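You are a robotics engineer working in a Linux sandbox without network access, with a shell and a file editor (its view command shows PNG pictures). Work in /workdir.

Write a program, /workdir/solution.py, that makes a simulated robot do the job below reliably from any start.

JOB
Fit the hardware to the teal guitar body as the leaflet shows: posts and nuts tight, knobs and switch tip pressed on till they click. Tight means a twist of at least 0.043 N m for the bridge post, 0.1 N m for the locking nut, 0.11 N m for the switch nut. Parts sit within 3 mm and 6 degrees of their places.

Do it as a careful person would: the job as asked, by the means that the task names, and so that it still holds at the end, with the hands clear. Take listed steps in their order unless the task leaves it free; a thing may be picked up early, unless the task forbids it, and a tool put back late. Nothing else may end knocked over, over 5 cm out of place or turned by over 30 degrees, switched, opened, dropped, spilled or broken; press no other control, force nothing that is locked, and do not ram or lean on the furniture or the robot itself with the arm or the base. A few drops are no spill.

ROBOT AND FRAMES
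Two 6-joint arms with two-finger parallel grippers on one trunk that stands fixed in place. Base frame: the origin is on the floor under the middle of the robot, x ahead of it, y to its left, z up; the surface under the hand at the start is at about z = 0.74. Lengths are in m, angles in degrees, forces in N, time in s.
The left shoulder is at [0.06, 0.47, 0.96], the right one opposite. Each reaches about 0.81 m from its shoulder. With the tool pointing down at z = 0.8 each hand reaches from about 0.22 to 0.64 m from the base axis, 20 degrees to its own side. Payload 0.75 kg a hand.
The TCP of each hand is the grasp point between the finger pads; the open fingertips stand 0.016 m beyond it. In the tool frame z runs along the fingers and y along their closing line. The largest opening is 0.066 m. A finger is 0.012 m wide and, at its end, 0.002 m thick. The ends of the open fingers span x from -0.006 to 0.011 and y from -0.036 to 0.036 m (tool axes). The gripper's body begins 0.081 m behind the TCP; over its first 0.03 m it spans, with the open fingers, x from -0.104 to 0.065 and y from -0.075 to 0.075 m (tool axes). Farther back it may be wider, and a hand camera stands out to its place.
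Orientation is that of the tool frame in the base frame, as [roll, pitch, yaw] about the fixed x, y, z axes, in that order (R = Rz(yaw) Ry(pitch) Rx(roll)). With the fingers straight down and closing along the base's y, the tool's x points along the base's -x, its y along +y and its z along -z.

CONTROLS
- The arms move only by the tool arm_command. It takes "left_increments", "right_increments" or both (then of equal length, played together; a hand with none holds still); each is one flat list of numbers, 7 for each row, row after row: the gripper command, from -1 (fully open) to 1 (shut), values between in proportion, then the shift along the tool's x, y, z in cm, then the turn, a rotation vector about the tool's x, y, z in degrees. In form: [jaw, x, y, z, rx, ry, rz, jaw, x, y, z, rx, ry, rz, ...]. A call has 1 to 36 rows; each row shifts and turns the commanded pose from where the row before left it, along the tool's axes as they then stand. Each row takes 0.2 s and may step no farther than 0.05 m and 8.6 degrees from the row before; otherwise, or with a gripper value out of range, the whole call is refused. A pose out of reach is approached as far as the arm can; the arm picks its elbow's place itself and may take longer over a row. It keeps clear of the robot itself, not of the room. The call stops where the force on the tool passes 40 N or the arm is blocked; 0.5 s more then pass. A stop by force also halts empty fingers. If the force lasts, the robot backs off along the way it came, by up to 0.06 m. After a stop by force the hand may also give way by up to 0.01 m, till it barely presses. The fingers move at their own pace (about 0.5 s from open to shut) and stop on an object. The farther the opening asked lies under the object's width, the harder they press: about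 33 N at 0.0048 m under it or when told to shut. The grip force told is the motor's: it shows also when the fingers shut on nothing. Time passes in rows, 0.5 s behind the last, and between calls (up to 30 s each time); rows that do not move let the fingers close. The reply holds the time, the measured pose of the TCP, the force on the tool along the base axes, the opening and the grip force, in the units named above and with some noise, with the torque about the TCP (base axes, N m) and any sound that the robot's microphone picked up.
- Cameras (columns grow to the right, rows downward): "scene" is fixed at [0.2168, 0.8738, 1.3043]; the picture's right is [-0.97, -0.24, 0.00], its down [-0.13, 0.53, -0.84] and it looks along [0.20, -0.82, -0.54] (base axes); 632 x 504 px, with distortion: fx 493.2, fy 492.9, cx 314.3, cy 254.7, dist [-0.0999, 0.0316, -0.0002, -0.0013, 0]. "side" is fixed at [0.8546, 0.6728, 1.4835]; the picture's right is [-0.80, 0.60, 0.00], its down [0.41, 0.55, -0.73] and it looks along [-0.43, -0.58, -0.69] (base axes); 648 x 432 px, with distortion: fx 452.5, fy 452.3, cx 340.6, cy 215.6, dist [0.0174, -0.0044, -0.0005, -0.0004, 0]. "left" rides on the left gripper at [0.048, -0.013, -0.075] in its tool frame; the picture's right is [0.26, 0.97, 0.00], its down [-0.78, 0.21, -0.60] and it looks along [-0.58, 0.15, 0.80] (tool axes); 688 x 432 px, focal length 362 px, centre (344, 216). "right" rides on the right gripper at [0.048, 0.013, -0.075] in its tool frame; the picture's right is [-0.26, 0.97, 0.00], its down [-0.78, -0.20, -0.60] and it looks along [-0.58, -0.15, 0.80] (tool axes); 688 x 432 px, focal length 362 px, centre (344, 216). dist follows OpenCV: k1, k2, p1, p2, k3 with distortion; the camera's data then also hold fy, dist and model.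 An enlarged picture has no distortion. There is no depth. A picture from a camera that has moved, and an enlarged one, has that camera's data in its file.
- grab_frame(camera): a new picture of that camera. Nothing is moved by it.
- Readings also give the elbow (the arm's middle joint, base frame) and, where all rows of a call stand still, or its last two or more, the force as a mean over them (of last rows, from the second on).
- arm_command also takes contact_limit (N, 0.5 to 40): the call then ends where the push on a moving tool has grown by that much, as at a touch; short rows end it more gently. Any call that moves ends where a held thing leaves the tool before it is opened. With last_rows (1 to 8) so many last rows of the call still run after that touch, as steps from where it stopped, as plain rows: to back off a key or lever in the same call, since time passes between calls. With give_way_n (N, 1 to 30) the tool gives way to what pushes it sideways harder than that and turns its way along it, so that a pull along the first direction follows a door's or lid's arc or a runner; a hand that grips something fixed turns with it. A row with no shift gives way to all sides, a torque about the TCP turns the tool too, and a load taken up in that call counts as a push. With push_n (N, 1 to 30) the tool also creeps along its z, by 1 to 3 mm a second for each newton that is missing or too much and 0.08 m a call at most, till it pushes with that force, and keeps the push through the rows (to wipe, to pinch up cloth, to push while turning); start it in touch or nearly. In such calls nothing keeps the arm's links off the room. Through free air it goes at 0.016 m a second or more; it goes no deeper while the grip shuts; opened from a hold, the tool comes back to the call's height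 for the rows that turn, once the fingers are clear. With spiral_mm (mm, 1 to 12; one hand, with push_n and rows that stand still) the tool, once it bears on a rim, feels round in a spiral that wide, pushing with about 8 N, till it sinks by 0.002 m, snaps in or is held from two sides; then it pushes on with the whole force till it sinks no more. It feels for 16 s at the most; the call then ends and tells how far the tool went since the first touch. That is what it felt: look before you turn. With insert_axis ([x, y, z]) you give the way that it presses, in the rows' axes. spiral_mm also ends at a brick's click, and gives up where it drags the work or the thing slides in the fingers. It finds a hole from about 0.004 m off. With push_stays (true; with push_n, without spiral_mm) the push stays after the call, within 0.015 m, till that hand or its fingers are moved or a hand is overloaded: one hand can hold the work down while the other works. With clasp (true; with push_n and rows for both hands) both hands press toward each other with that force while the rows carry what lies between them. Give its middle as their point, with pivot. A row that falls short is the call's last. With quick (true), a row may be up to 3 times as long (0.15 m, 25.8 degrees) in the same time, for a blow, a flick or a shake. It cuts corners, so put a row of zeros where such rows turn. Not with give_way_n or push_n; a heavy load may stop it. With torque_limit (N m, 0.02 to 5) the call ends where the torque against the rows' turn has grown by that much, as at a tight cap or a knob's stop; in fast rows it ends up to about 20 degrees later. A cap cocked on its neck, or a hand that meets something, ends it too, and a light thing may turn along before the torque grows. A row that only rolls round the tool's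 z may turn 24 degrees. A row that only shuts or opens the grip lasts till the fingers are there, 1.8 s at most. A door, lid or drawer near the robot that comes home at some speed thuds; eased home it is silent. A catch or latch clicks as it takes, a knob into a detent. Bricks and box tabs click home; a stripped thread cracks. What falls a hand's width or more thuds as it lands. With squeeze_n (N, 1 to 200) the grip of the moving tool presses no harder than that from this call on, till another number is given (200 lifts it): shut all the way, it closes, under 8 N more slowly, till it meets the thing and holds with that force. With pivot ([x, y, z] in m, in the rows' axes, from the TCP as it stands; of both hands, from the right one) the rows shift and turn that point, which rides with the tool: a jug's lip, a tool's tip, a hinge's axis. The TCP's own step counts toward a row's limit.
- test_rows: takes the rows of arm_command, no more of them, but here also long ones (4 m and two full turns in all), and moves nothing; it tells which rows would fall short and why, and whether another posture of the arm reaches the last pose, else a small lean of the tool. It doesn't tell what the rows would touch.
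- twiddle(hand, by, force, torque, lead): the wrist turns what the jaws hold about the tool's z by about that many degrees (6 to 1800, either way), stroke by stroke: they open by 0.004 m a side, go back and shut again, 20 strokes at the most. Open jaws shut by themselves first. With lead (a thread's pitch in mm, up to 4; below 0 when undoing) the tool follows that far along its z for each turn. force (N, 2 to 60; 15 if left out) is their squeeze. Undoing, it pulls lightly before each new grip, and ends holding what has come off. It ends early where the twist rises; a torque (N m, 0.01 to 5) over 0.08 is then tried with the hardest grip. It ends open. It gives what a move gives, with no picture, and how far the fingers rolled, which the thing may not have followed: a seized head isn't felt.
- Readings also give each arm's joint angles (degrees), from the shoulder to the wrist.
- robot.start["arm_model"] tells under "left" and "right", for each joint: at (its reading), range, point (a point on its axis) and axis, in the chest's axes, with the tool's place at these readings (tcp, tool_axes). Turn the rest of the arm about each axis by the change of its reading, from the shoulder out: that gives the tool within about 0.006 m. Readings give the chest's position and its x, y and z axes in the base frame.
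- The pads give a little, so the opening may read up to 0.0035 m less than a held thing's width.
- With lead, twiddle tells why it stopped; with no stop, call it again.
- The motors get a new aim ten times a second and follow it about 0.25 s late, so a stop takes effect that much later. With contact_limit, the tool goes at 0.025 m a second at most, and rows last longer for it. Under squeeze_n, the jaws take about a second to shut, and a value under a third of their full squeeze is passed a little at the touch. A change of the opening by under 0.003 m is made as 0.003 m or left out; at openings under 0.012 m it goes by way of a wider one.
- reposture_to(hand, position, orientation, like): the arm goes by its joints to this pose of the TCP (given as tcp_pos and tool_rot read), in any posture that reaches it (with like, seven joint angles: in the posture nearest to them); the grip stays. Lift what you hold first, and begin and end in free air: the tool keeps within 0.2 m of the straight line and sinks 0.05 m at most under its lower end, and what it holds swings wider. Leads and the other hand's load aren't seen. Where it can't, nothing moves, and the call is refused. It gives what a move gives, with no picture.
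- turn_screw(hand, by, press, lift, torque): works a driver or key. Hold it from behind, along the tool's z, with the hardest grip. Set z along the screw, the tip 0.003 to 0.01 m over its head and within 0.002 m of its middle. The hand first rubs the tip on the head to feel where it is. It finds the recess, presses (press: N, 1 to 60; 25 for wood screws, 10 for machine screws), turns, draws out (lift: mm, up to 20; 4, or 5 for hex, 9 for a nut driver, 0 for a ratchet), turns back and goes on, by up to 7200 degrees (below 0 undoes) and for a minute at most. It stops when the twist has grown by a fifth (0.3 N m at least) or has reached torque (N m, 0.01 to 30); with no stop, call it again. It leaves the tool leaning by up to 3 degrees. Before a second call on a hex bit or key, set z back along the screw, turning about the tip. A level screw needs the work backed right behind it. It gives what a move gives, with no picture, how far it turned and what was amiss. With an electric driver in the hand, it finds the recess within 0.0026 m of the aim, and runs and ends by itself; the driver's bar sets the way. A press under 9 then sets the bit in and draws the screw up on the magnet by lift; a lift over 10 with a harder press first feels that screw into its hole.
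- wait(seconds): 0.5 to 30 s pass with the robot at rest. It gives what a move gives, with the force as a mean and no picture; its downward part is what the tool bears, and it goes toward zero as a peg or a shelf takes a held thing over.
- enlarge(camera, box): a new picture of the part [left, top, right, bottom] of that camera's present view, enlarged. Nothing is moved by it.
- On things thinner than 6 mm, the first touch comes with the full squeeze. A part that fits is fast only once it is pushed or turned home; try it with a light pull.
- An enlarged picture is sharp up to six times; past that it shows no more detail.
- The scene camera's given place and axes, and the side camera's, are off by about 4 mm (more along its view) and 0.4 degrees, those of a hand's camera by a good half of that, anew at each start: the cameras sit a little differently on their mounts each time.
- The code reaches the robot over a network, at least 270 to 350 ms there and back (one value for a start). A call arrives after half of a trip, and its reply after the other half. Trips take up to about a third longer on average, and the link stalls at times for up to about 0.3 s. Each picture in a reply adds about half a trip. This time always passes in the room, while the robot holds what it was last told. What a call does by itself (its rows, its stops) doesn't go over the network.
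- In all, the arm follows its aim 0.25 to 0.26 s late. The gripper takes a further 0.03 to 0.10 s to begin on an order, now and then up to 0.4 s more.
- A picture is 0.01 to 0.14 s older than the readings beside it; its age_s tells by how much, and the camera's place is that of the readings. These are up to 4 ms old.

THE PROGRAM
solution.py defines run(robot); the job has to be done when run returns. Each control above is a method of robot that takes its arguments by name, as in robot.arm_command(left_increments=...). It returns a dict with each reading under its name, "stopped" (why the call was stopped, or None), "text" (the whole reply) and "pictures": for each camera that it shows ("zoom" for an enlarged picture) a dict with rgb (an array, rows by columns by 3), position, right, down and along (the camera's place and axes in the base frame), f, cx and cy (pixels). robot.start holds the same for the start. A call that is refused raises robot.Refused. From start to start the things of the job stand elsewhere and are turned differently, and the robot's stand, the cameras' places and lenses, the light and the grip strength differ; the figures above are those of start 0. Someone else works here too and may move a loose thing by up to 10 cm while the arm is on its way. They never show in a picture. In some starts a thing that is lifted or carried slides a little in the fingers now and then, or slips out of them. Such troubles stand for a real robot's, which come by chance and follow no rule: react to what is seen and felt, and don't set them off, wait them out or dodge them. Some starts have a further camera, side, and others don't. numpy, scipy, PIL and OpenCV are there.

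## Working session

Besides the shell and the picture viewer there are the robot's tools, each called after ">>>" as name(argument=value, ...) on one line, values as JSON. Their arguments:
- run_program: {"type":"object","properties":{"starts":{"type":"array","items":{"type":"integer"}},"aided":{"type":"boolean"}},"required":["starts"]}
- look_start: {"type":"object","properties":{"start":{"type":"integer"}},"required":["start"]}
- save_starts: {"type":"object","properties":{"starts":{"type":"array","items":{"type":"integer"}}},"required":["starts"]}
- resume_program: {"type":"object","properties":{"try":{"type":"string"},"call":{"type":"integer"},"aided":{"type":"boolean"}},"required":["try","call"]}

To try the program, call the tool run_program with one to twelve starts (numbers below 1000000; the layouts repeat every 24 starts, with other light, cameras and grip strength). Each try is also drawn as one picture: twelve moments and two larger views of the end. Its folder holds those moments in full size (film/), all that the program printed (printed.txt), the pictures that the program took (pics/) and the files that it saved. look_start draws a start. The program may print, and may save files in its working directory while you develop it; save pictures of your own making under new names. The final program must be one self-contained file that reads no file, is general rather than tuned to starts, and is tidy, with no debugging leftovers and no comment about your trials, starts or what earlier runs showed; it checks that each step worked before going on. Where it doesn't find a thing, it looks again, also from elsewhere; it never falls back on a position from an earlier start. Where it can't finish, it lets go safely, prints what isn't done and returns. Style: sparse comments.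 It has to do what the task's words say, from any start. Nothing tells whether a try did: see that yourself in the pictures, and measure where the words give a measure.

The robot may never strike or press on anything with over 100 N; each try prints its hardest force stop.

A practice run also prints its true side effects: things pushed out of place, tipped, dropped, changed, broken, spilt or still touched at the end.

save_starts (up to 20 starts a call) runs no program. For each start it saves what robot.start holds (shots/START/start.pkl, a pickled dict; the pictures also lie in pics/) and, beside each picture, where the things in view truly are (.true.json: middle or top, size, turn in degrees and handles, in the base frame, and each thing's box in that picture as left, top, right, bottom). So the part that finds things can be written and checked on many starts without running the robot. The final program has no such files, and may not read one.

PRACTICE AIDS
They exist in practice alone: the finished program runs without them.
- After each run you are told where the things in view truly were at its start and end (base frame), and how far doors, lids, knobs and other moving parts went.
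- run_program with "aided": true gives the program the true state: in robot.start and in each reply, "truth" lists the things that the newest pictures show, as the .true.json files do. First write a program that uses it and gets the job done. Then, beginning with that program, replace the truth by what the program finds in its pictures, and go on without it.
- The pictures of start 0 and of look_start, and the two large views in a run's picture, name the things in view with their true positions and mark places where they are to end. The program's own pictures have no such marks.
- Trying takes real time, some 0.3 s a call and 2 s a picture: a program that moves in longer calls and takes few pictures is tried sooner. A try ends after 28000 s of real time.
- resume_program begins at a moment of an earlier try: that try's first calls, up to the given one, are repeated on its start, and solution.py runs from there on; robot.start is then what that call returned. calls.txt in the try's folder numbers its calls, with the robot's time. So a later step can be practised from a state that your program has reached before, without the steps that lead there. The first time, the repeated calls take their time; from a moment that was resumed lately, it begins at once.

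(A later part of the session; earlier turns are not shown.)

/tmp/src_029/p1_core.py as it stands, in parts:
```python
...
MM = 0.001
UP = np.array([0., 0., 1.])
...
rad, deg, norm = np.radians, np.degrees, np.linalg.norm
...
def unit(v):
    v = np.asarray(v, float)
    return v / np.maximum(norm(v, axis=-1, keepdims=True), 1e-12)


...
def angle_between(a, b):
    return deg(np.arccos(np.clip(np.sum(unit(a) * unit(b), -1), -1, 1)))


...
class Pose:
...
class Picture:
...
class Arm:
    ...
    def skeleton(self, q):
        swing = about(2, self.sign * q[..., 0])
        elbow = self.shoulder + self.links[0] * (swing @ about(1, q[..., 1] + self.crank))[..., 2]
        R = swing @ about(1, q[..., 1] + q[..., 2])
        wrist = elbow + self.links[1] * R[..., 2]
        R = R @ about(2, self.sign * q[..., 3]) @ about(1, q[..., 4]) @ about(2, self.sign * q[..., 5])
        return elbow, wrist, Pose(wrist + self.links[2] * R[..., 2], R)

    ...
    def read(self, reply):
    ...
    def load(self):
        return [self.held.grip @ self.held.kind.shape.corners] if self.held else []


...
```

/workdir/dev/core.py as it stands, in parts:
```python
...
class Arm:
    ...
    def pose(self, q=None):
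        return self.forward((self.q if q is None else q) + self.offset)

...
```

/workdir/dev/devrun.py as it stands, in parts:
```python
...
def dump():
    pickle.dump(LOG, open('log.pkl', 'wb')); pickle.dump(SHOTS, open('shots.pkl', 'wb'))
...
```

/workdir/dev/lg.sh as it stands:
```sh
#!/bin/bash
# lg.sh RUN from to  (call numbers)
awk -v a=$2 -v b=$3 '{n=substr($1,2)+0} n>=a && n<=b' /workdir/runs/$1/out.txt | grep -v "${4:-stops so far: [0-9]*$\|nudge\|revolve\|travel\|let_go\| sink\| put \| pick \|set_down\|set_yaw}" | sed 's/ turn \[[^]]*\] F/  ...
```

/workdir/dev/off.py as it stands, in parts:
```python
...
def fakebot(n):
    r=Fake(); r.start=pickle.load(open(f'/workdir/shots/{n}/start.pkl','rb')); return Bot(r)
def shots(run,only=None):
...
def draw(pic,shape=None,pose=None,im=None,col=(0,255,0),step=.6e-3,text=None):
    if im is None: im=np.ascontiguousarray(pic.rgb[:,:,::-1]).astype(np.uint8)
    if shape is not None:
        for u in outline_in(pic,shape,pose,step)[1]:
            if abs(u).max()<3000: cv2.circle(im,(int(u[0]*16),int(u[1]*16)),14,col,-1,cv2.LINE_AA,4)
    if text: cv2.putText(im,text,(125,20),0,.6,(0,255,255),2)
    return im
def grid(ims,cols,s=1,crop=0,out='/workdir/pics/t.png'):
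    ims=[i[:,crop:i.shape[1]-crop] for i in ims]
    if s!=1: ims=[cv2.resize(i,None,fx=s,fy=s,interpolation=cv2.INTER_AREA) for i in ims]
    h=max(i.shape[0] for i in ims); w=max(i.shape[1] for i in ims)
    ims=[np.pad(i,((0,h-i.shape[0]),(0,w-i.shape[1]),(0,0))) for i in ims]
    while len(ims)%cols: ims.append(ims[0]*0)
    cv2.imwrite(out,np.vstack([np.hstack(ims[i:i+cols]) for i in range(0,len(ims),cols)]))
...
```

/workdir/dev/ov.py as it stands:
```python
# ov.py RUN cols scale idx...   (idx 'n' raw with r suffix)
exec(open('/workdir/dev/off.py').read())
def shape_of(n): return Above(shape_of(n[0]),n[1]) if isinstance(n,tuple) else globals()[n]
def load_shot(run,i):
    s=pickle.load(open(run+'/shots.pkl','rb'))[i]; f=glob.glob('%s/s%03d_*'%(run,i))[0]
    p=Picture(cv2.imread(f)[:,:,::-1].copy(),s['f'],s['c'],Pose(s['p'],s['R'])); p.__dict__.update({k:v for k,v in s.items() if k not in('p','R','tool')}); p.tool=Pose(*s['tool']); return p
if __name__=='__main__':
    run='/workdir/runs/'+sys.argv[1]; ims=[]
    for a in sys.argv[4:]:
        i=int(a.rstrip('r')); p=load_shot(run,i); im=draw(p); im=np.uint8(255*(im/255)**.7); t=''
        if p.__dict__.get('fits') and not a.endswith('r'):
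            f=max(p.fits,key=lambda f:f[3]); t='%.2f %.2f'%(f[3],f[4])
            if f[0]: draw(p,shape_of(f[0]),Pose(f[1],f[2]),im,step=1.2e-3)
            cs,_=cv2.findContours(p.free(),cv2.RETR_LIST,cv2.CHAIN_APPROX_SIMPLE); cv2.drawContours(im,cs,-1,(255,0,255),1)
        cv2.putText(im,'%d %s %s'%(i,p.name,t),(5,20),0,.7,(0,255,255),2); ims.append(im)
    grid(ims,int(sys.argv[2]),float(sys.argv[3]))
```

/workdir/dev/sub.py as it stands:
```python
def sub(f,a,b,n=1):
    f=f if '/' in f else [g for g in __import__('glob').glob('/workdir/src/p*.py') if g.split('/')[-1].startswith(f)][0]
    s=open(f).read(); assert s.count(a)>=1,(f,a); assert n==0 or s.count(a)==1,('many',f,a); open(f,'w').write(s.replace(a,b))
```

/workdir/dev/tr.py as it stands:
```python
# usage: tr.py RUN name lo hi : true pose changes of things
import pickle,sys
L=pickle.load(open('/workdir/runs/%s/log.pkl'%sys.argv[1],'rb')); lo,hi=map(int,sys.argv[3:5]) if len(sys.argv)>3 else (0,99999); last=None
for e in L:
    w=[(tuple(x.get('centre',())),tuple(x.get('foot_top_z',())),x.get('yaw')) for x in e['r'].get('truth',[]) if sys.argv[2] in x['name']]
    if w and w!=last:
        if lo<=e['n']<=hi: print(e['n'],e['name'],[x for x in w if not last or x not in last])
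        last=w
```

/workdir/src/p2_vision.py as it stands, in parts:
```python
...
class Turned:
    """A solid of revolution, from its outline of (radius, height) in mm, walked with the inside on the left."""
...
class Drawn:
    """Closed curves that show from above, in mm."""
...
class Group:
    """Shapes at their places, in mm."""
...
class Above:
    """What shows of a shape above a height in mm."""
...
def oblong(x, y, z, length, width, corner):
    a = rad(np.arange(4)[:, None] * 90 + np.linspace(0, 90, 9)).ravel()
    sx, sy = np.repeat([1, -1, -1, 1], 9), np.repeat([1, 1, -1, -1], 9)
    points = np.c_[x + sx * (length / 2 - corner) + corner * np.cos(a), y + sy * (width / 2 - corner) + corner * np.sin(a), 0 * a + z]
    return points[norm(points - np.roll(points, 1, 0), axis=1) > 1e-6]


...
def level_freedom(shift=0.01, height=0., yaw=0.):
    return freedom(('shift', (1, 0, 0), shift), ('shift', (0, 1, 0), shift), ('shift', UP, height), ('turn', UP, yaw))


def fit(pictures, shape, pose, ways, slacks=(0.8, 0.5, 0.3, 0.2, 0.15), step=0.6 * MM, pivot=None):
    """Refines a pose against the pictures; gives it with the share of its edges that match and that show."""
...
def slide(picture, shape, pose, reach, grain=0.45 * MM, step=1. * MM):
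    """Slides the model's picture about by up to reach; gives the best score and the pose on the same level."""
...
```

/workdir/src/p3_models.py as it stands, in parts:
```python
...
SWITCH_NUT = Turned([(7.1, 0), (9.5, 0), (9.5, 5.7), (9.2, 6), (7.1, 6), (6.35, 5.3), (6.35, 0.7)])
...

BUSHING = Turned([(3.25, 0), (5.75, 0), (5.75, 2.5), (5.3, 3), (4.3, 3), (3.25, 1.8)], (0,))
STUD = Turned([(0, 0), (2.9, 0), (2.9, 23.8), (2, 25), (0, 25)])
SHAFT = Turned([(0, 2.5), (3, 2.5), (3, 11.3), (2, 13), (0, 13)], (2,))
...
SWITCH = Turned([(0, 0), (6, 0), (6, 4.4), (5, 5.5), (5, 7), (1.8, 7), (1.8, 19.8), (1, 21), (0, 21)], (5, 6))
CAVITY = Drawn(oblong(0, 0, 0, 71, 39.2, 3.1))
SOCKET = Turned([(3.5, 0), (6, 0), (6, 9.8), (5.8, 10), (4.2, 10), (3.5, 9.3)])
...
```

```bash
cd /workdir; cat > /tmp/z.py <<'E'
exec(open('/workdir/dev/ov.py').read().split("if __name__")[0])
rows=[]
for run in sorted(glob.glob('runs/028_start*')+glob.glob('runs/029_start*')):
    S=pickle.load(open(run+'/shots.pkl','rb')); b=fakebot(int(run.split('start')[1])%24)
    for i,s in enumerate(S):
        if s['name'] not in('spot','aim_by') or not s['fits']: continue
        f=max(s['fits'],key=lambda f:f[3])
        if f[3]<.45 or f[0] is None: continue
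        p=Picture(cv2.imread(glob.glob('%s/s%03d_*'%(run,i))[0])[:,:,::-1].copy(),s['f'],s['c'],Pose(s['p'],s['R'])); p.fingers=s['fingers']
        shape=shape_of(f[0]); pose=Pose(f[1],f[2]); ray=unit(pose.p-p.pose.p)
        r=[fit([p],shape,pose+ray*d*MM,level_freedom(4*MM,6*MM,6),(.7,.5,.3,.2,.15)) for d in(-3,0,3)]
        q,m,sh=max(r,key=lambda r:r[1]); arm=getattr(b,s['side']); sk=arm.skeleton(s['q'])
        rows.append((run[5:],s['name'],str(f[0]),s['side'],norm((sk[1]-arm.shoulder)[:2]),norm((pose.p-arm.shoulder)[:2]),angle_between(sk[2].axis,-UP),(q.p-pose.p)[2]/MM,f[3],m,sh,i,pose.p[2],*deg(s['q'])))
        Picture.copies.clear()
pickle.dump(rows,open('/tmp/z.pkl','wb'))
E
time OMP_NUM_THREADS=1 python /tmp/z.py; cat > /tmp/z2.py <<'E'
import pickle,numpy as np
R=pickle.load(open('/tmp/z.pkl','rb'))
for k in sorted({(r[1],r[2]) for r in R}):
    A=np.array([r[4:11] for r in R if (r[1],r[2])==k])
    print('%-8s %-16s n%3d dz %5.1f sd %4.1f  match %.2f->%.2f  | '%(*k,len(A),np.median(A[:,3]),1.48*np.median(abs(A[:,3]-np.median(A[:,3]))),A[:,4].mean(),A[:,5].mean()),*['%5.1f(%d)'%(np.median(A[m,3]),m.sum()) if m.any() else '   -   ' for lo,hi in((0,.45),(.45,.55),(.55,.62),(.62,.68),(.68,.9)) for m in [(A[:,1]>lo)&(A[:,1]<=hi)]])
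E
python /tmp/z2.py
```

```text
aim_by   ('POST', 10.0)   n 10 dz  -1.3 sd  0.6  match 0.81->0.87  |     -     -1.9(1)  -1.1(7)  -1.9(2)    -   
aim_by   ('STUD', 20.0)   n  8 dz   3.5 sd  0.3  match 0.57->0.66  |     -      3.6(4)   3.1(3)   3.3(1)    -   
aim_by   ('STUD', 9.0)    n 56 dz   2.8 sd  1.1  match 0.70->0.77  |     -      3.5(25)   2.1(27)   2.9(4)    -   
aim_by   ('SWITCH', 3.0)  n  3 dz   0.3 sd  2.4  match 0.58->0.68  |     -       -      0.3(3)    -       -   
aim_by   BUSHING          n 30 dz   1.6 sd  0.3  match 0.67->0.73  |     -      2.1(1)   1.6(25)   1.4(4)    -   
aim_by   CAVITY           n 13 dz   1.6 sd  0.7  match 0.57->0.87  |     -       -      1.7(8)   1.1(5)    -   
aim_by   GUARD_PIN        n 34 dz  -0.1 sd  0.2  match 0.84->0.83  |     -     -0.0(19)  -0.1(15)    -       -   
aim_by   PICKUP           n 14 dz  -0.3 sd  0.3  match 0.58->0.61  |     -       -     -0.5(9)  -0.1(5)    -   
aim_by   POT              n  7 dz   0.1 sd  0.3  match 0.82->0.80  |    0.1(2)   0.3(5)    -       -       -   
aim_by   STUD             n 15 dz   3.7 sd  0.7  match 0.64->0.77  |     -      2.9(4)   3.7(8)   3.7(3)    -   
aim_by   SWITCH           n  3 dz   0.2 sd  2.0  match 0.65->0.68  |     -       -      0.2(3)    -       -   
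spot     GUARD            n  2 dz  -1.2 sd  1.8  match 0.78->0.90  |     -       -     -2.4(1)   0.1(1)    -   
spot     KNOB             n 14 dz   0.1 sd  0.2  match 0.79->0.75  |    0.1(6)   0.2(7)    -      0.0(1)    -   
spot     NUT              n 24 dz   0.2 sd  0.3  match 0.66->0.62  |   -0.0(7)   0.4(7)   0.3(6)   0.4(1)   0.3(3)
spot     PICKUP           n 22 dz  -0.3 sd  0.2  match 0.70->0.64  |   -0.1(9)  -0.5(3)  -0.3(5)  -0.5(5)    -   
spot     POST             n 60 dz  -0.9 sd  0.7  match 0.62->0.61  |   -0.7(17)  -0.6(17)  -1.0(20)  -0.9(6)    -   
spot     RING             n  5 dz  -0.3 sd  0.3  match 0.61->0.62  |   -0.3(4)  -1.0(1)    -       -       -   
spot     SPACER           n 31 dz   0.2 sd  0.6  match 0.62->0.58  |   -0.3(8)   0.2(6)   0.5(11)   0.1(4)  -1.1(2)
spot     SWITCH_NUT       n 11 dz  -0.3 sd  0.6  match 0.66->0.65  |     -     -0.3(8)  -0.6(3)    -       -   
spot     TAILPIECE        n  2 dz  -0.7 sd  3.7  match 0.57->0.72  |     -       -      1.8(1)  -3.1(1)    -   
spot     TIP              n  4 dz  -0.5 sd  0.6  match 0.76->0.77  |     -     -0.9(2)   1.1(1)  -0.2(1)    -   
spot     WASHER           n 12 dz  -0.1 sd  0.3  match 0.76->0.70  |    0.0(1)  -0.1(8)  -0.1(3)    -       -   
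real	0m26.834s
user	0m23.318s
sys	0m4.246s
```

```bash
cd /workdir; cat > /tmp/z3.py <<'E'
exec(open('/workdir/dev/ov.py').read().split("if __name__")[0])
for run in sorted(glob.glob('runs/028_start*')+glob.glob('runs/029_start*')):
    S=pickle.load(open(run+'/shots.pkl','rb')); b=fakebot(int(run.split('start')[1])%24); out=[]
    for i,s in enumerate(S):
        if s['name'] not in('spot',) or not s['fits']: continue
        f=max(s['fits'],key=lambda f:f[3]-.15*(f[0] is None)); name=s['fits'][0][0]
        p=Picture(cv2.imread(glob.glob('%s/s%03d_*'%(run,i))[0])[:,:,::-1].copy(),s['f'],s['c'],Pose(s['p'],s['R'])); p.fingers=s['fingers']
        shape=shape_of(name); pose=Pose(f[1],f[2]); ray=unit(pose.p-p.pose.p)
        m0=fit([p],shape,pose,level_freedom(4*MM,.3*MM,6),(.7,.5,.3,.2))[1]
        r=[fit([p],shape,pose+ray*d*MM,level_freedom(4*MM,4*MM,6),(1,.7,.5,.3,.2)) for d in(-4,0,4)]
        q,m,sh=max(r,key=lambda r:r[1]); arm=getattr(b,s['side']); sk=arm.skeleton(s['q']); dz=(q.p-pose.p)[2]/MM
        if abs(dz)>1.5 or m<.45: out.append('%s s%d d%.2f dz%.1f %.2f>%.2f'%(name,i,norm((pose.p-arm.shoulder)[:2]),dz,m0,m))
        Picture.copies.clear()
    print(run[5:],' | '.join(out))
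E
time OMP_NUM_THREADS=1 python /tmp/z3.py; dev/lg.sh 029_start24 538 560
```

```text
028_start1 TAILPIECE s0 d0.67 dz2.2 0.59>0.70 | TAILPIECE s3 d0.65 dz4.3 0.05>0.06 | TAILPIECE s18 d0.55 dz-4.4 0.09>0.10 | TAILPIECE s28 d0.58 dz1.8 0.64>0.70 | TAILPIECE s33 d0.55 dz-5.9 0.37>0.54 | TAILPIECE s48 d0.55 dz-5.8 0.38>0.55 | TAILPIECE s57 d0.55 dz-5.7 0.39>0.56 | TAILPIECE s72 d0.55 dz-6.5 0.35>0.56 | TAILPIECE s93 d0.55 dz-5.9 0.37>0.56 | TAILPIECE s110 d0.55 dz-6.1 0.36>0.58
028_start10 
028_start12 GUARD s3 d0.44 dz1.9 0.07>0.08 | GUARD s94 d0.42 dz4.4 0.60>0.66
028_start17 TAILPIECE s9 d0.52 dz-6.6 0.31>0.49 | TAILPIECE s18 d0.52 dz1.6 0.56>0.57 | TAILPIECE s23 d0.52 dz-6.4 0.36>0.59 | TAILPIECE s37 d0.52 dz-6.3 0.35>0.58 | TAILPIECE s41 d0.52 dz-2.3 0.44>0.46 | TAILPIECE s64 d0.52 dz-6.3 0.37>0.60
028_start18 
028_start19 RING s25 d0.59 dz1.2 0.42>0.43 | RING s26 d0.59 dz0.9 0.38>0.43
028_start20 TAILPIECE s0 d0.72 dz-3.8 0.15>0.31 | TAILPIECE s26 d0.72 dz1.8 0.66>0.70 | TAILPIECE s31 d0.65 dz-3.3 0.52>0.67 | TAILPIECE s32 d0.63 dz-6.0 0.30>0.36 | TAILPIECE s109 d0.62 dz-6.6 0.26>0.52
029_start24 POST s3 d0.36 dz-1.3 0.39>0.42 | POST s4 d0.36 dz-1.9 0.56>0.59 | POST s9 d0.34 dz0.9 0.39>0.39 | POST s12 d0.49 dz6.6 0.15>0.20 | POST s23 d0.48 dz-1.5 0.55>0.59 | POST s27 d0.56 dz-2.2 0.76>0.87 | SPACER s28 d0.73 dz-1.6 0.55>0.59
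029_start25 POST s12 d0.49 dz0.7 0.35>0.35 | TAILPIECE s38 d0.67 dz3.1 0.49>0.73 | TAILPIECE s42 d0.49 dz1.6 0.62>0.65 | PICKUP s78 d0.38 dz1.7 0.50>0.68 | RING s106 d0.61 dz0.8 0.40>0.44 | RING s110 d0.61 dz-0.0 0.40>0.40 | RING s111 d0.39 dz4.9 0.05>0.05 | RING s124 d0.60 dz3.8 0.40>0.41 | WASHER s139 d0.62 dz2.3 0.44>0.72 | SWITCH_NUT s339 d0.60 dz4.7 0.13>0.14
029_start26 POST s3 d0.51 dz-1.5 0.60>0.61 | POST s54 d0.63 dz-1.7 0.52>0.57 | POST s57 d0.49 dz-2.2 0.17>0.18 | POST s68 d0.55 dz-1.6 0.82>0.87 | RING s128 d0.66 dz0.2 0.41>0.41
029_start27 POST s0 d0.50 dz-3.3 0.49>0.52 | POST s3 d0.41 dz-0.1 0.43>0.42 | POST s4 d0.41 dz-1.8 0.48>0.51 | POST s12 d0.41 dz-3.8 0.13>0.14 | TAILPIECE s43 d0.55 dz2.0 0.51>0.56 | RING s87 d0.66 dz0.0 0.42>0.42 | TIP s140 d0.54 dz-1.7 0.73>0.80
029_start29 POST s3 d0.43 dz-0.5 0.42>0.42 | TAILPIECE s30 d0.63 dz-1.8 0.45>0.52 | TAILPIECE s55 d0.62 dz1.9 0.72>0.78 | NUT s62 d0.72 dz1.6 0.48>0.50 | RING s105 d0.62 dz0.9 0.41>0.44 | RING s115 d0.55 dz1.3 0.39>0.45 | GUARD s116 d0.56 dz-2.4 0.67>0.90
029_start30 POST s3 d0.42 dz3.1 0.10>0.10 | POST s10 d0.42 dz-1.4 0.43>0.45 | TAILPIECE s242 d0.65 dz-0.2 0.43>0.43 | TAILPIECE s251 d0.61 dz-2.7 0.17>0.18 | TAILPIECE s268 d0.50 dz4.4 0.13>0.13
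029_start32 POST s0 d0.27 dz1.8 0.39>0.39 | POST s3 d0.47 dz2.4 0.47>0.48
029_start36 POST s0 d0.57 dz2.1 0.63>0.64 | POST s3 d0.48 dz-3.5 0.08>0.08 | POST s26 d0.40 dz-1.9 0.54>0.57 | SPACER s38 d0.66 dz-2.0 0.58>0.66 | TAILPIECE s47 d0.54 dz2.2 0.50>0.57 | TAILPIECE s52 d0.55 dz1.9 0.51>0.53 | RING s113 d0.36 dz3.6 0.01>0.02
029_start44 TAILPIECE s28 d0.72 dz-0.5 0.19>0.20 | TAILPIECE s112 d0.58 dz3.6 0.23>0.23
[538 990s] spot 0s (P[454.4 74. 784.6] t0.0 y0.0, 0.7492) s27 was P[454.5 74.2 784.7] t0.0 y0.0
[538 990s] screw 144s 
[538 990s] fit_part 309s 
[538 990s] ===== SPACERS
[538 990s] plan_take 0s (left, P[765.8 295.2 742. ] t2.6 y-7.4, P[-9.6 0. 18.3] t135.0 y180.0, 0.014) spacer
[541 1002s] spot 0s (P[765. 295.7 742. ] t2.6 y-7.4, 0.5526) s28 was P[765.8 295.2 742. ] t2.6 y-7.4
[546 1010s] home 6s miss [-0.21 0.4 -0.36]
[550 1017s] recover 5s 
[557 1034s] confirm 18s 
real	0m29.733s
user	0m27.007s
sys	0m3.503s
```

```bash
cd /workdir; python dev/tr.py 029_start24 spacer 530 1100 | head -30; dev/lg.sh 029_start24 546 1111 | cut -c1-150 | head -70
```

```text
547 arm_command [((0.827, 0.29, 0.744), (0.74, 0.748), 10.0)]
776 arm_command [((0.414, 0.316, 0.754), (0.75, 0.758), 58.0)]
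777 arm_command [((0.414, 0.316, 0.786), (0.782, 0.79), 57.0)]
779 arm_command [((0.53, 0.107, 0.834), (0.83, 0.838), 16.0)]
780 reposture_to [((0.53, 0.108, 0.834), (0.83, 0.838), 16.0)]
781 enlarge [((0.531, 0.107, 0.834), (0.83, 0.838), 16.0)]
783 arm_command [((0.529, 0.121, 0.827), (0.823, 0.832), 16.0)]
784 arm_command [((0.529, 0.122, 0.822), (0.818, 0.826), 16.0)]
785 arm_command [((0.53, 0.121, 0.821), (0.817, 0.825), 16.0)]
786 arm_command [((0.529, 0.122, 0.817), (0.813, 0.821), 16.0)]
787 arm_command [((0.529, 0.121, 0.815), (0.811, 0.819), 16.0)]
788 arm_command [((0.529, 0.121, 0.812), (0.807, 0.816), 16.0)]
789 arm_command [((0.529, 0.121, 0.809), (0.804, 0.813), 16.0)]
790 arm_command [((0.529, 0.121, 0.805), (0.801, 0.81), 16.0)]
791 arm_command [((0.529, 0.122, 0.8), (0.796, 0.804), 16.0)]
792 arm_command [((0.529, 0.121, 0.795), (0.79, 0.799), 16.0)]
793 arm_command [((0.529, 0.121, 0.794), (0.79, 0.798), 15.0)]
794 arm_command [((0.53, 0.121, 0.794), (0.79, 0.798), 15.0)]
[546 1010s] home 6s miss [-0.21 0.4 -0.36]
[550 1017s] recover 5s 
[557 1034s] confirm 18s 
[563 1047s] examine 12s 
[584 1085s] examine 20s 
[598 1107s] examine 22s 
[598 1107s] hunt 42s 
[684 1256s] examine 25s 
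[699 1284s] examine 27s 
[715 1312s] examine 28s 
[732 1344s] examine 32s 
[732 1344s] examine 0s 
[732 1344s] hunt 113s 
[732 1344s] search TROUBLE the spacer is nowhere to be seen
[734 1350s] recover 6s 
[740 1363s] confirm 13s 
[746 1376s] examine 13s 
[768 1413s] examine 15s 
[768 1413s] hunt 15s 
[768 1413s] search 63s 
[768 1413s] plan_take 0s spacer
[768 1413s] plan_take 0s (left, P[417.8 313.6 751.1] t0.3 y11.2, P[ 1.2 0. 19.9] t172.5 y180.0, 0.014) spacer
[771 1422s] spot 0s (P[417.8 313.5 751.1] t0.3 y11.2, 0.7126) s142 was P[417.8 313.6 751.1] t0.3 y11.2
[775 1428s] home 5s miss [-0.18 0.34 0.23]
[778 1432s] check_load 0s 0.7707 s143 grip [1.01 0.24 2.49] axis [-0.14 -0. -0.99] q[ 25. 21. 116. -6. 37. 46.] open 12.9 sq 24
[778 1432s] plan_place 0s Place(P[533.9 116.6 789.7] t0.0 y-0.6) 
[781 1437s] aim_by 5s [-1.26 1.3 0. ] s144
[782 1437s] check_load 0s 0.7997 s145 grip [1.03 0.28 2.73] axis [-0.13 -0. -0.99] q[37. 52. 47. -0. 73. 11.] open 12.9 sq 23
[785 1443s] home 3s miss [ 0.06 0.09 -0.68]
[793 1453s] settle 0s 0.0005887 
[797 1458s] spot 0s (P[532.7 117.5 789.7] t0.0 y-30.0, 0.4966) s146 was P[532.7 117.9 789.7] t0.0 y-30.0
[797 1458s] fit_part 468s 
[797 1458s] ===== SPACERS
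[797 1458s] plan_take 0s spacer
[799 1463s] recover 4s 
[800 1465s] confirm 2s 
[800 1465s] examine 0s 
[815 1496s] examine 14s 
[815 1496s] hunt 14s 
[815 1496s] search 33s 
[815 1496s] plan_take 0s spacer
[817 1501s] recover 5s 
[819 1504s] confirm 4s 
[819 1504s] search 4s 
[819 1504s] plan_take 0s spacer
[821 1508s] recover 4s 
[821 1508s] confirm 0s 
[821 1508s] examine 0s 
[845 1551s] examine 23s 
[845 1551s] hunt 23s 
[845 1551s] search 43s 
[845 1551s] plan_take 0s spacer
[847 1556s] recover 5s 
[847 1556s] confirm 0s 
[847 1556s] examine 0s 
[868 1591s] examine 16s 
[868 1591s] hunt 16s 
[868 1591s] search 34s 
[868 1591s] plan_take 0s spacer
[870 1596s] recover 6s 
[870 1596s] confirm 0s 
[870 1596s] examine 0s 
[880 1619s] examine 11s 
[880 1619s] hunt 11s 
[967 1770s] examine 29s 
[982 1803s] examine 33s 
[998 1833s] examine 30s 
[1013 1857s] examine 24s 
[1027 1880s] examine 23s 
[1027 1880s] hunt 139s 
```

```bash
cd /workdir; cat > /tmp/m.py <<'E'
exec(open('/workdir/dev/ov.py').read().split("if __name__")[0])
import collections
D=collections.defaultdict(list)
for run in sorted(glob.glob('runs/029_start*')):
    S=pickle.load(open(run+'/shots.pkl','rb'))
    for i,s in enumerate(S):
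        if s['name'] not in('aim_by',) or not s['fits']: continue
        f=max(s['fits'],key=lambda f:f[3])
        if f[3]<.25: continue
        p=Picture(cv2.imread(glob.glob('%s/s%03d_*'%(run,i))[0])[:,:,::-1].copy(),s['f'],s['c'],Pose(s['p'],s['R'])); p.fingers=s['fingers']
        D[f[0]].append((p,Pose(f[1],f[2])))
print({k:len(v) for k,v in D.items()})
def test(key,shapes):
    for name,shape in shapes:
        r=[fit([p],shape,pose,level_freedom(3*MM,.2*MM),(.5,.3,.2,.15))[1] for p,pose in D[key][:24]]
        z=[(fit([p],shape,pose,level_freedom(3*MM,6*MM),(.5,.3,.2,.15))[0].p-pose.p)[2]/MM for p,pose in D[key][:24]]
        print(key,name,'%.3f min %.2f dz %.1f sd %.1f'%(np.mean(r),min(r),np.median(z),np.std(z)))
if __name__=='__main__':
  test(('STUD',20.),[((r,c,t,h),Above(Turned([(0,0),(r,0),(r,h-c),(t,h),(0,h)]),20)) for r in(2.9,3,3.08) for c,t in((1.2,2),(1.2,2.1),(1.5,2.1),(.9,2.1)) for h in (25,)])
  test('STUD',[((r,c,t,h),Turned([(0,0),(r,0),(r,h-c),(t,h),(0,h)])) for r in(2.9,3,3.08) for c,t in((1.2,2.1),) for h in (24.5,25,25.5)])
  test('CAVITY',[((l,w,c),Drawn(oblong(0,0,0,l,w,c))) for l,w,c in((71,39.2,3.1),(71.6,39.6,3.3),(72,40,3.5),(71.8,39.8,3.5))])
  test('BUSHING',[((a,b,c,d),Turned([(a,0),(b,0),(b,2.5),(c,3),(d,3),(a,1.8)],(0,))) for a,b,c,d in((3.25,5.75,5.3,4.3),(3.3,5.85,5.4,4.35),(3.3,5.9,5.4,4.4),(3.25,5.85,5.45,4.3))])
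E
OMP_NUM_THREADS=1 python /tmp/m.py; dev/lg.sh 029_start27 735 750;  dev/lg.sh 029_start25 785 796
```

```text
{'BUSHING': 30, 'STUD': 15, ('STUD', 9.0): 10, ('STUD', 20.0): 14, ('POST', 10.0): 10, 'CAVITY': 10, 'PICKUP': 11, 'GUARD_PIN': 8, 'SWITCH': 3, ('SWITCH', 3.0): 3, 'POT': 7, None: 1}
('STUD', 20.0) (2.9, 1.2, 2, 25) 0.492 min 0.38 dz 2.4 sd 1.3
('STUD', 20.0) (2.9, 1.2, 2.1, 25) 0.465 min 0.38 dz 1.9 sd 1.2
('STUD', 20.0) (2.9, 1.5, 2.1, 25) 0.447 min 0.37 dz 2.5 sd 1.5
('STUD', 20.0) (2.9, 0.9, 2.1, 25) 0.474 min 0.37 dz 1.1 sd 1.2
('STUD', 20.0) (3, 1.2, 2, 25) 0.568 min 0.37 dz 0.4 sd 0.7
('STUD', 20.0) (3, 1.2, 2.1, 25) 0.536 min 0.36 dz 0.0 sd 0.7
('STUD', 20.0) (3, 1.5, 2.1, 25) 0.528 min 0.37 dz 0.8 sd 0.6
('STUD', 20.0) (3, 0.9, 2.1, 25) 0.540 min 0.36 dz 0.1 sd 0.8
('STUD', 20.0) (3.08, 1.2, 2, 25) 0.589 min 0.36 dz -0.9 sd 1.1
('STUD', 20.0) (3.08, 1.2, 2.1, 25) 0.544 min 0.37 dz -1.2 sd 1.4
('STUD', 20.0) (3.08, 1.5, 2.1, 25) 0.542 min 0.37 dz -0.6 sd 1.1
('STUD', 20.0) (3.08, 0.9, 2.1, 25) 0.531 min 0.34 dz -1.5 sd 1.5
STUD (2.9, 1.2, 2.1, 24.5) 0.603 min 0.52 dz 3.8 sd 0.9
STUD (2.9, 1.2, 2.1, 25) 0.620 min 0.51 dz 3.3 sd 1.0
STUD (2.9, 1.2, 2.1, 25.5) 0.639 min 0.55 dz 2.8 sd 0.9
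STUD (3, 1.2, 2.1, 24.5) 0.750 min 0.62 dz 1.0 sd 0.5
STUD (3, 1.2, 2.1, 25) 0.755 min 0.64 dz 0.6 sd 0.6
STUD (3, 1.2, 2.1, 25.5) 0.751 min 0.64 dz 0.1 sd 0.7
STUD (3.08, 1.2, 2.1, 24.5) 0.759 min 0.64 dz -1.1 sd 0.3
STUD (3.08, 1.2, 2.1, 25) 0.730 min 0.62 dz -1.6 sd 0.6
STUD (3.08, 1.2, 2.1, 25.5) 0.697 min 0.58 dz -2.0 sd 0.7
CAVITY (71, 39.2, 3.1) 0.560 min 0.47 dz 1.6 sd 0.5
CAVITY (71.6, 39.6, 3.3) 0.761 min 0.59 dz 0.4 sd 0.5
CAVITY (72, 40, 3.5) 0.730 min 0.48 dz -0.5 sd 0.5
CAVITY (71.8, 39.8, 3.5) 0.791 min 0.57 dz -0.1 sd 0.5
BUSHING (3.25, 5.75, 5.3, 4.3) 0.668 min 0.60 dz 1.5 sd 0.2
BUSHING (3.3, 5.85, 5.4, 4.35) 0.731 min 0.68 dz 0.3 sd 0.2
BUSHING (3.3, 5.9, 5.4, 4.4) 0.705 min 0.65 dz -0.3 sd 0.2
BUSHING (3.25, 5.85, 5.45, 4.3) 0.729 min 0.66 dz 0.4 sd 0.2
[740 1379s] follow_body 13s P[489.3 76.5 789.9] t0.0 y-0.1
[740 1379s] aim_by TROUBLE the place does not show where it should be
[742 1385s] recover 6s 
[742 1385s] plan_place 0s Place(P[448.3 120.6 808.9] t0.0 y-0.1) 
[745 1393s] aim_by 8s [0.23 0.47 0. ] s56
[746 1393s] check_load 0s 0.7512 s57 grip [-1.11 0.15 1.05] axis [-0.01 0. -1. ] q[ 41. 40. 71. 1. 68. 130.] open 14.9 sq 33
[750 1399s] home 4s miss [ 0.14 0.01 -0.22]
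[793 1519s] follow_body 16s P[492.5 82.7 789.6] t0.0 y1.5
[793 1519s] aim_by TROUBLE the place does not show where it should be
[795 1525s] recover 6s 
[795 1525s] plan_place 0s Place(P[450.3 125.6 808.6] t0.0 y1.5) 
```

```bash
cd /workdir; cat > /tmp/m2.py <<'E'
exec(open('/tmp/m.py').read().split("if __name__=='__main__':\n  test")[0])
sh=Above(Turned([(0,0),(3.03,0),(3.03,23.8),(2,25),(0,25)]),20); ims=[]
for p,pose in D[('STUD',20.)][:12]:
    q,m,s=fit([p],sh,pose,level_freedom(3*MM,.2*MM),(.5,.3,.2,.15))
    im=draw(p,sh,q,step=.9e-3,text='%.2f %.2f'%(m,s)); ims.append(im)
grid(ims,4,.8,120)
E
OMP_NUM_THREADS=1 python /tmp/m2.py
```

```text
{'BUSHING': 30, 'STUD': 15, ('STUD', 9.0): 10, ('STUD', 20.0): 14, ('POST', 10.0): 10, 'CAVITY': 10, 'PICKUP': 11, 'GUARD_PIN': 8, 'SWITCH': 3, ('SWITCH', 3.0): 3, 'POT': 7, None: 1}
```

View /workdir/pics/t.png

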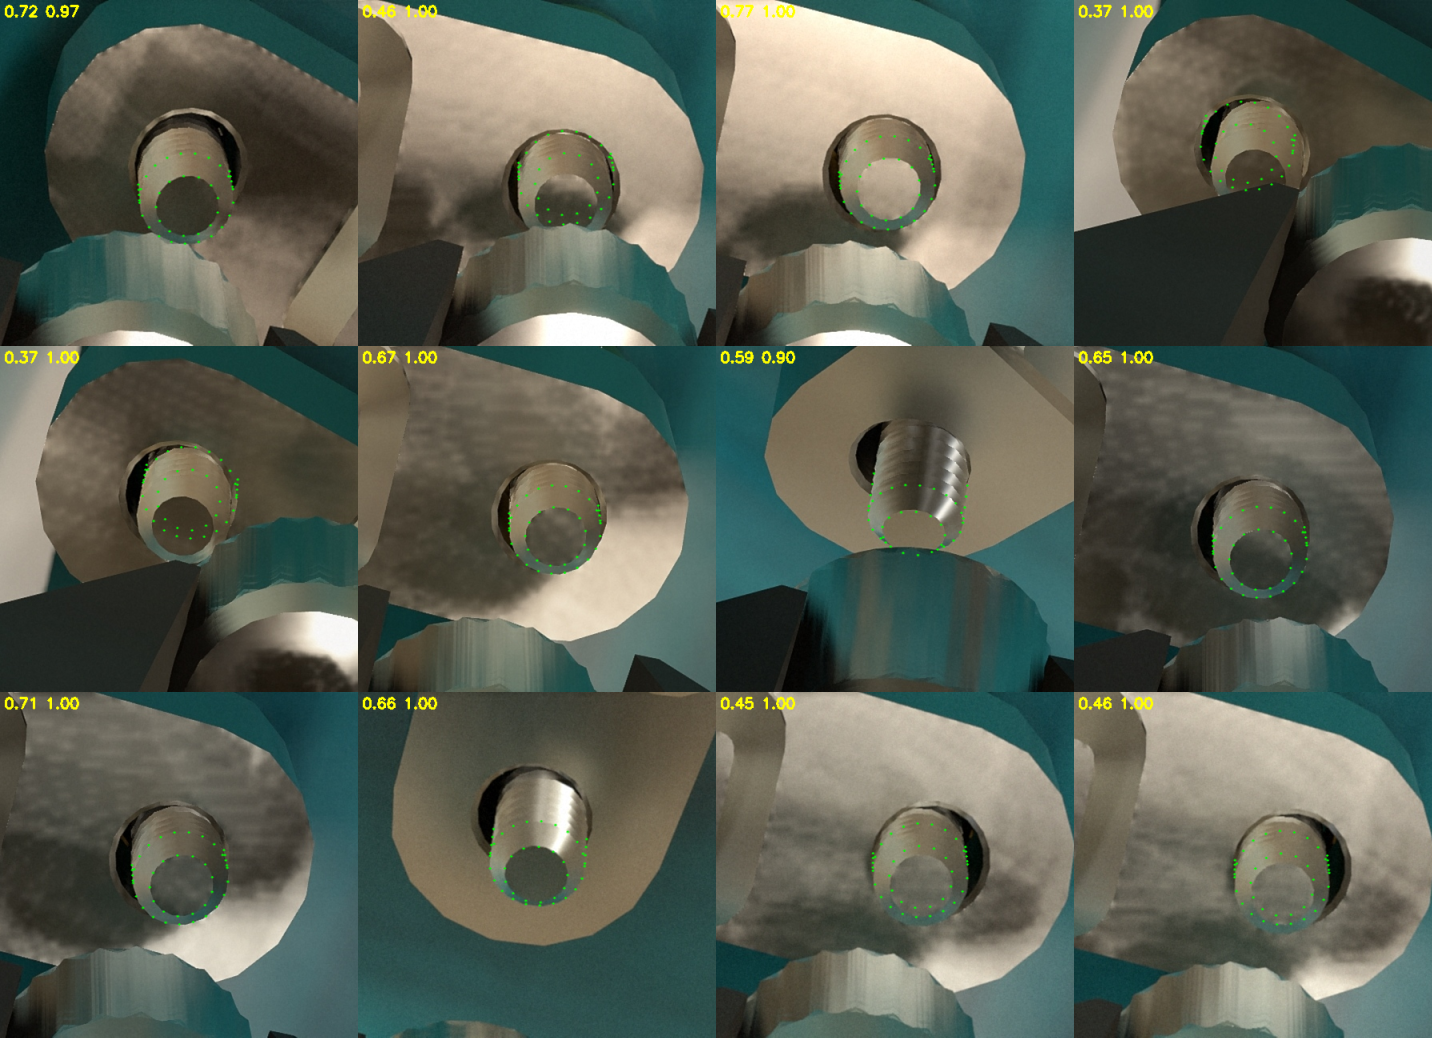

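```bash
cd /workdir; cat > /tmp/e.py <<'E'
exec(open('/workdir/dev/sub.py').read())
sub('p3',"BUSHING = Turned([(3.25, 0), (5.75, 0), (5.75, 2.5), (5.3, 3), (4.3, 3), (3.25, 1.8)], (0,))","BUSHING = Turned([(3.3, 0), (5.87, 0), (5.87, 2.5), (5.4, 3), (4.35, 3), (3.3, 1.8)], (0,))")
sub('p3',"STUD = Turned([(0, 0), (2.9, 0), (2.9, 23.8), (2, 25), (0, 25)])","STUD = Turned([(0, 0), (3.03, 0), (3.03, 23.8), (2, 25), (0, 25)])")
sub('p3',"CAVITY = Drawn(oblong(0, 0, 0, 71, 39.2, 3.1))","CAVITY = Drawn(oblong(0, 0, 0, 71.8, 39.8, 3.5))")
E
python /tmp/e.py; cat > /tmp/m3.py <<'E'
exec(open('/workdir/dev/ov.py').read().split("if __name__")[0])
ims=[]
for run in sorted(glob.glob('runs/029_start*')):
    S=pickle.load(open(run+'/shots.pkl','rb'))
    for i,s in enumerate(S):
        if s['name'] not in('aim_by',) or not s['fits'] or s['fits'][0][0] not in (('STUD',20.),('SWITCH',3.),None): continue
        p=Picture(cv2.imread(glob.glob('%s/s%03d_*'%(run,i))[0])[:,:,::-1].copy(),s['f'],s['c'],Pose(s['p'],s['R'])); p.fingers=s['fingers']
        f=s['fits'][0]; pose=Pose(f[5],f[6]); shape=shape_of(f[0]) if f[0] else Group((SWITCH, (0, 0, 0)), (SWITCH_NUT, (0, 0, 1.8)))
        starts=[pose,slide(p,shape,pose,3.5*MM)[1],slide(p,shape,pose,3.5*MM,.2*MM,.5*MM)[1]]
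        fits=[fit([p],shape,st,level_freedom(3*MM,1*MM),sl) for st,sl in zip(starts,[(.8,.5,.3,.2,.15)]*2+[(.3,.2,.15)])]
        print(run[5:],i,f[0],*['%s %.2f %.2f |'%((q.p-pose.p)/MM,m,sh) for q,m,sh in fits])
        q,m,sh=max(fits,key=lambda f:f[1]); ims.append(draw(p,shape,q,step=.9e-3,text='%.2f %.2f'%(m,sh)))
grid(ims,6,.55,120)
E
OMP_NUM_THREADS=1 python /tmp/m3.py
```

```text
029_start25 50 ('STUD', 20.0) [-0.05 -0.34 -0.1 ] 0.45 1.00 | [-1.1   0.89 -0.04] 0.72 0.97 | [-1.1   0.89 -0.06] 0.72 0.97 |
029_start25 55 ('STUD', 20.0) [-0.52 -0.26  0.05] 0.37 1.00 | [-1.32 -0.42 -0.07] 0.50 0.98 | [-1.63  0.7  -0.02] 0.75 0.78 |
029_start25 60 ('STUD', 20.0) [ 0.58 -0.08  0.  ] 0.77 1.00 | [ 0.58 -0.08  0.01] 0.77 1.00 | [ 0.58 -0.08  0.01] 0.77 1.00 |
029_start25 146 ('SWITCH', 3.0) [-0.54 -0.14 -0.06] 0.19 1.00 | [-1.82 -0.63  0.74] 0.63 1.00 | [-1.82 -0.63  0.73] 0.62 1.00 |
029_start26 91 ('STUD', 20.0) [ 0.35 -0.59 -0.05] 0.36 1.00 | [ 0.6  -1.27  0.04] 0.30 1.00 | [-0.97  0.56  0.01] 0.60 0.79 |
029_start26 96 ('STUD', 20.0) [-0.1 -0.3  0. ] 0.28 1.00 | [-0.92 -0.68 -0.1 ] 0.37 1.00 | [-1.31  0.5  -0.02] 0.69 0.97 |
029_start26 101 ('STUD', 20.0) [-0.34 -0.18 -0.  ] 0.31 1.00 | [-1.42  0.7   0.04] 0.67 1.00 | [-1.42  0.71  0.03] 0.67 1.00 |
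029_start27 46 ('STUD', 20.0) [-0.05  0.71 -0.01] 0.59 0.90 | [-2.39 -1.19 -0.05] 0.41 1.00 | [-0.01  0.75 -0.06] 0.60 0.90 |
029_start27 51 ('STUD', 20.0) [0.42 0.05 0.1 ] 0.42 1.00 | [0.25 0.69 0.06] 0.65 1.00 | [0.25 0.69 0.06] 0.65 1.00 |
029_start27 56 ('STUD', 20.0) [0.28 0.44 0.02] 0.71 1.00 | [0.28 0.44 0.02] 0.71 1.00 | [0.28 0.45 0.  ] 0.71 1.00 |
029_start27 114 ('SWITCH', 3.0) [ 0.34  0.1  -0.01] 0.47 1.00 | [-1.55 -1.74 -0.14] 0.26 1.00 | [0.66 0.68 0.18] 0.67 1.00 |
029_start27 143 None [-0.69 -0.67  0.85] 0.69 1.00 | [-0.69 -0.67  0.85] 0.69 1.00 | [-0.69 -0.67  0.85] 0.69 1.00 |
029_start29 68 ('STUD', 20.0) [0.57 0.14 0.04] 0.67 1.00 | [ 0.61  0.15 -0.02] 0.67 1.00 | [ 0.6   0.14 -0.01] 0.67 1.00 |
029_start29 77 ('STUD', 20.0) [-0.35 -0.33  0.03] 0.41 1.00 | [-0.8   0.72  0.03] 0.64 1.00 | [-0.8   0.72  0.03] 0.64 1.00 |
029_start29 82 ('STUD', 20.0) [-0.37  0.09 -0.07] 0.42 1.00 | [-0.55  0.65  0.04] 0.67 1.00 | [-0.55  0.65  0.04] 0.67 1.00 |
029_start29 137 ('SWITCH', 3.0) [ 0.15  0.53 -0.45] 0.69 1.00 | [ 0.16  0.53 -0.39] 0.69 1.00 | [ 0.14  0.53 -0.48] 0.69 1.00 |
029_start36 55 ('STUD', 20.0) [-0.77 -0.29 -0.11] 0.71 1.00 | [-0.78 -0.29 -0.1 ] 0.71 1.00 | [-0.79 -0.29 -0.07] 0.71 1.00 |
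029_start36 60 ('STUD', 20.0) [ 0.03 -0.88 -0.02] 0.68 1.00 | [ 1.77 -2.7   0.03] 0.33 1.00 | [ 0.04 -0.89  0.01] 0.68 1.00 |
```

View /workdir/pics/t.png

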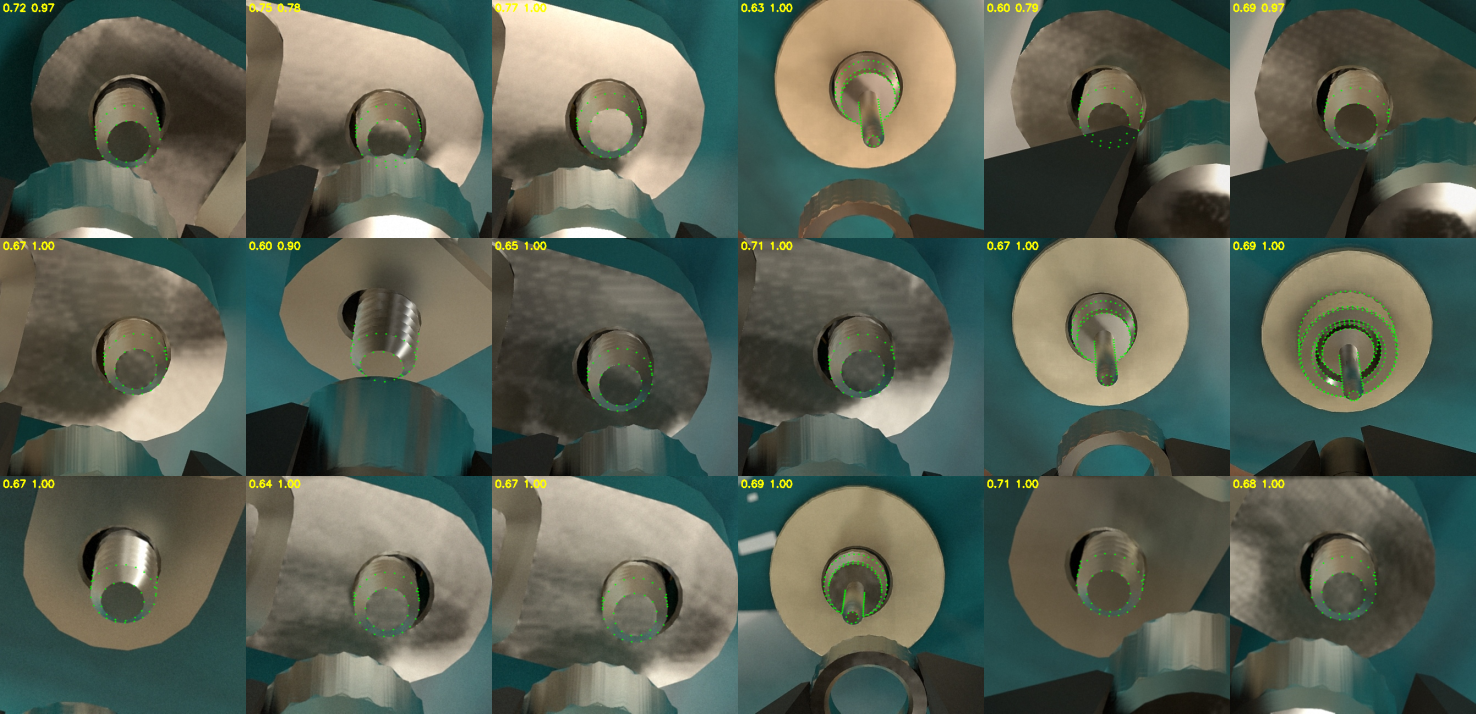

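```bash
cd /workdir; dev/lg.sh 029_start36 958 1135 | cut -c1-170 | head -60; python - <<'E'
import pickle,numpy as np
s=pickle.load(open('/workdir/shots/12/start.pkl','rb'))
print(s['arm_model']['right']['range'])
E
```

```text
[958 1857s] spot 0s (P[491.3 -66.6 777.3] t0.0 y-179.8, 0.6855) s82 was P[492.1 -66.1 778. ] t0.0 y-179.8
[958 1857s] fit_part 56s 
[958 1857s] ===== RINGS
[958 1857s] plan_take 0s (right, P[ 364.7 -479.2 740. ] t0.0 y163.4, P[39.9 -6.3 17.9] t157.5 y90.0, 0.0092) pickup ring
[961 1872s] spot 0s (P[ 364.9 -478.3 740.2] t0.0 y163.3, 0.6625) s83 was P[ 364.7 -479.2 740. ] t0.0 y163.4
[965 1879s] home 5s miss [ 0.26 0.09 -0.56]
[968 1882s] check_load 0s 0.5509 s84 grip [ -4.12 -39.75 3.63] axis [ 0.38 -0. -0.92] q[ 16. 17. 132. -27. 47. -36.] open 7.8 sq 33
[968 1882s] plan_place 0s 
[977 1898s] lay_down 16s 
[984 1912s] confirm 13s 
[984 1912s] search 13s 
[984 1912s] plan_take 0s (right, P[ 382. -476.1 740.2] t0.6 y163.5, P[39.9 -4.2 18. ] t165.0 y90.0, 0.0092) pickup ring
[987 1929s] spot 0s (P[ 382. -475.7 740.6] t0.6 y163.6, 0.6808) s88 was P[ 382. -476.1 740.2] t0.6 y163.5
[991 1936s] home 4s miss [ 0.17 0.09 -0.03]
[994 1939s] check_load 0s 0.5222 s89 grip [ -3.84 -39.67 2.13] axis [ 0.26 0. -0.97] q[ 12. 16. 130. -21. 44. -46.] open 7.8 sq 33
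[994 1939s] plan_place 0s 
[1004 1956s] lay_down 17s 
[1011 1974s] confirm 18s 
[1011 1974s] search 18s 
[1011 1974s] plan_take 0s (right, P[ 387.8 -476.8 740.2] t0.2 y162.9, P[39.9 -4.2 18. ] t165.0 y90.0, 0.0092) pickup ring
[1014 1988s] spot 0s (P[ 387.9 -476.4 740.2] t0.2 y162.9, 0.6964) s93 was P[ 387.8 -476.8 740.2] t0.2 y162.9
[1018 1995s] home 5s miss [1.06 0.21 0.19]
[1021 1998s] check_load 0s 0.5375 s94 grip [ -4.64 -39.86 2.35] axis [ 0.26 0. -0.97] q[ 11. 16. 129. -22. 43. -45.] open 7.8 sq 32
[1021 1998s] plan_place 0s 
[1031 2015s] lay_down 17s 
[1038 2028s] confirm 13s 
[1038 2028s] search 13s 
[1038 2028s] plan_take 0s (right, P[ 392.4 -476.1 740.7] t0.6 y162.7, P[39.9 -4.2 18. ] t165.0 y90.0, 0.0092) pickup ring
[1041 2045s] spot 0s (P[ 392.4 -475.7 740.3] t0.6 y162.7, 0.6414) s98 was P[ 392.4 -476.1 740.7] t0.6 y162.7
[1045 2052s] home 4s miss [-2.46 -0.16 -0.22]
[1048 2056s] check_load 0s 0.5238 s99 grip [ -2.71 -39.84 3.33] axis [ 0.25 0. -0.97] q[ 11. 17. 128. -20. 44. -47.] open 7.8 sq 33
[1048 2056s] plan_place 0s 
[1057 2071s] lay_down 16s 
[1064 2085s] confirm 14s 
[1064 2085s] search 14s 
[1064 2085s] plan_take 0s (right, P[ 396.5 -476.7 740.4] t0.1 y162.6, P[39.9 -4.2 18. ] t165.0 y90.0, 0.0092) pickup ring
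[1067 2101s] spot 0s (P[ 396.6 -476.2 740.2] t0.1 y162.6, 0.6879) s103 was P[ 396.5 -476.7 740.4] t0.1 y162.6
[1071 2108s] home 4s miss [-0.29 0.68 -0.45]
[1074 2111s] check_load 0s 0.5292 s104 grip [ -4.28 -39.85 2.87] axis [ 0.25 0. -0.97] q[ 11. 17. 127. -21. 44. -46.] open 7.8 sq 33
[1074 2111s] plan_place 0s 
[1087 2132s] lay_down 21s 
[1094 2146s] confirm 14s 
[1094 2146s] search 14s 
[1094 2146s] plan_take 0s (right, P[ 404. -476.2 740.5] t0.8 y162.2, P[39.9 -3.9 17.1] t165.0 y90.0, 0.0092) pickup ring
[1097 2159s] spot 0s (P[ 403.9 -475.6 740.8] t0.8 y162.3, 0.6635) s108 was P[ 404. -476.2 740.5] t0.8 y162.2
[1101 2166s] home 5s miss [ 0.14 -0.16 -0.46]
[1104 2169s] check_load 0s 0.5264 s109 grip [ -3.89 -39.64 2.1 ] axis [ 0.26 0. -0.97] q[ 11. 19. 125. -20. 45. -47.] open 7.8 sq 33
[1104 2169s] plan_place 0s 
[1114 2186s] lay_down 17s 
[1121 2204s] confirm 18s 
[1121 2204s] search 18s 
[1121 2204s] plan_take 0s (right, P[ 408.6 -476.3 740.6] t0.6 y162.2, P[39.9 -4.2 18. ] t165.0 y90.0, 0.0092) pickup ring
[1124 2218s] spot 0s (P[ 408.6 -476.4 740.6] t0.6 y162.8, 0.004752) s113 was P[ 408.6 -476.3 740.6] t0.6 y162.2
[1128 2225s] home 4s miss [ 0.88 0.31 -0.49]
[1132 2231s] recover 5s 
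[[-175.0, 175.0], [-104.0, 70.0], [0.0, 0.0], [2.0, 178.0], [-175.0, 175.0], [-105.0, 126.0], [-175.0, 175.0]]
```

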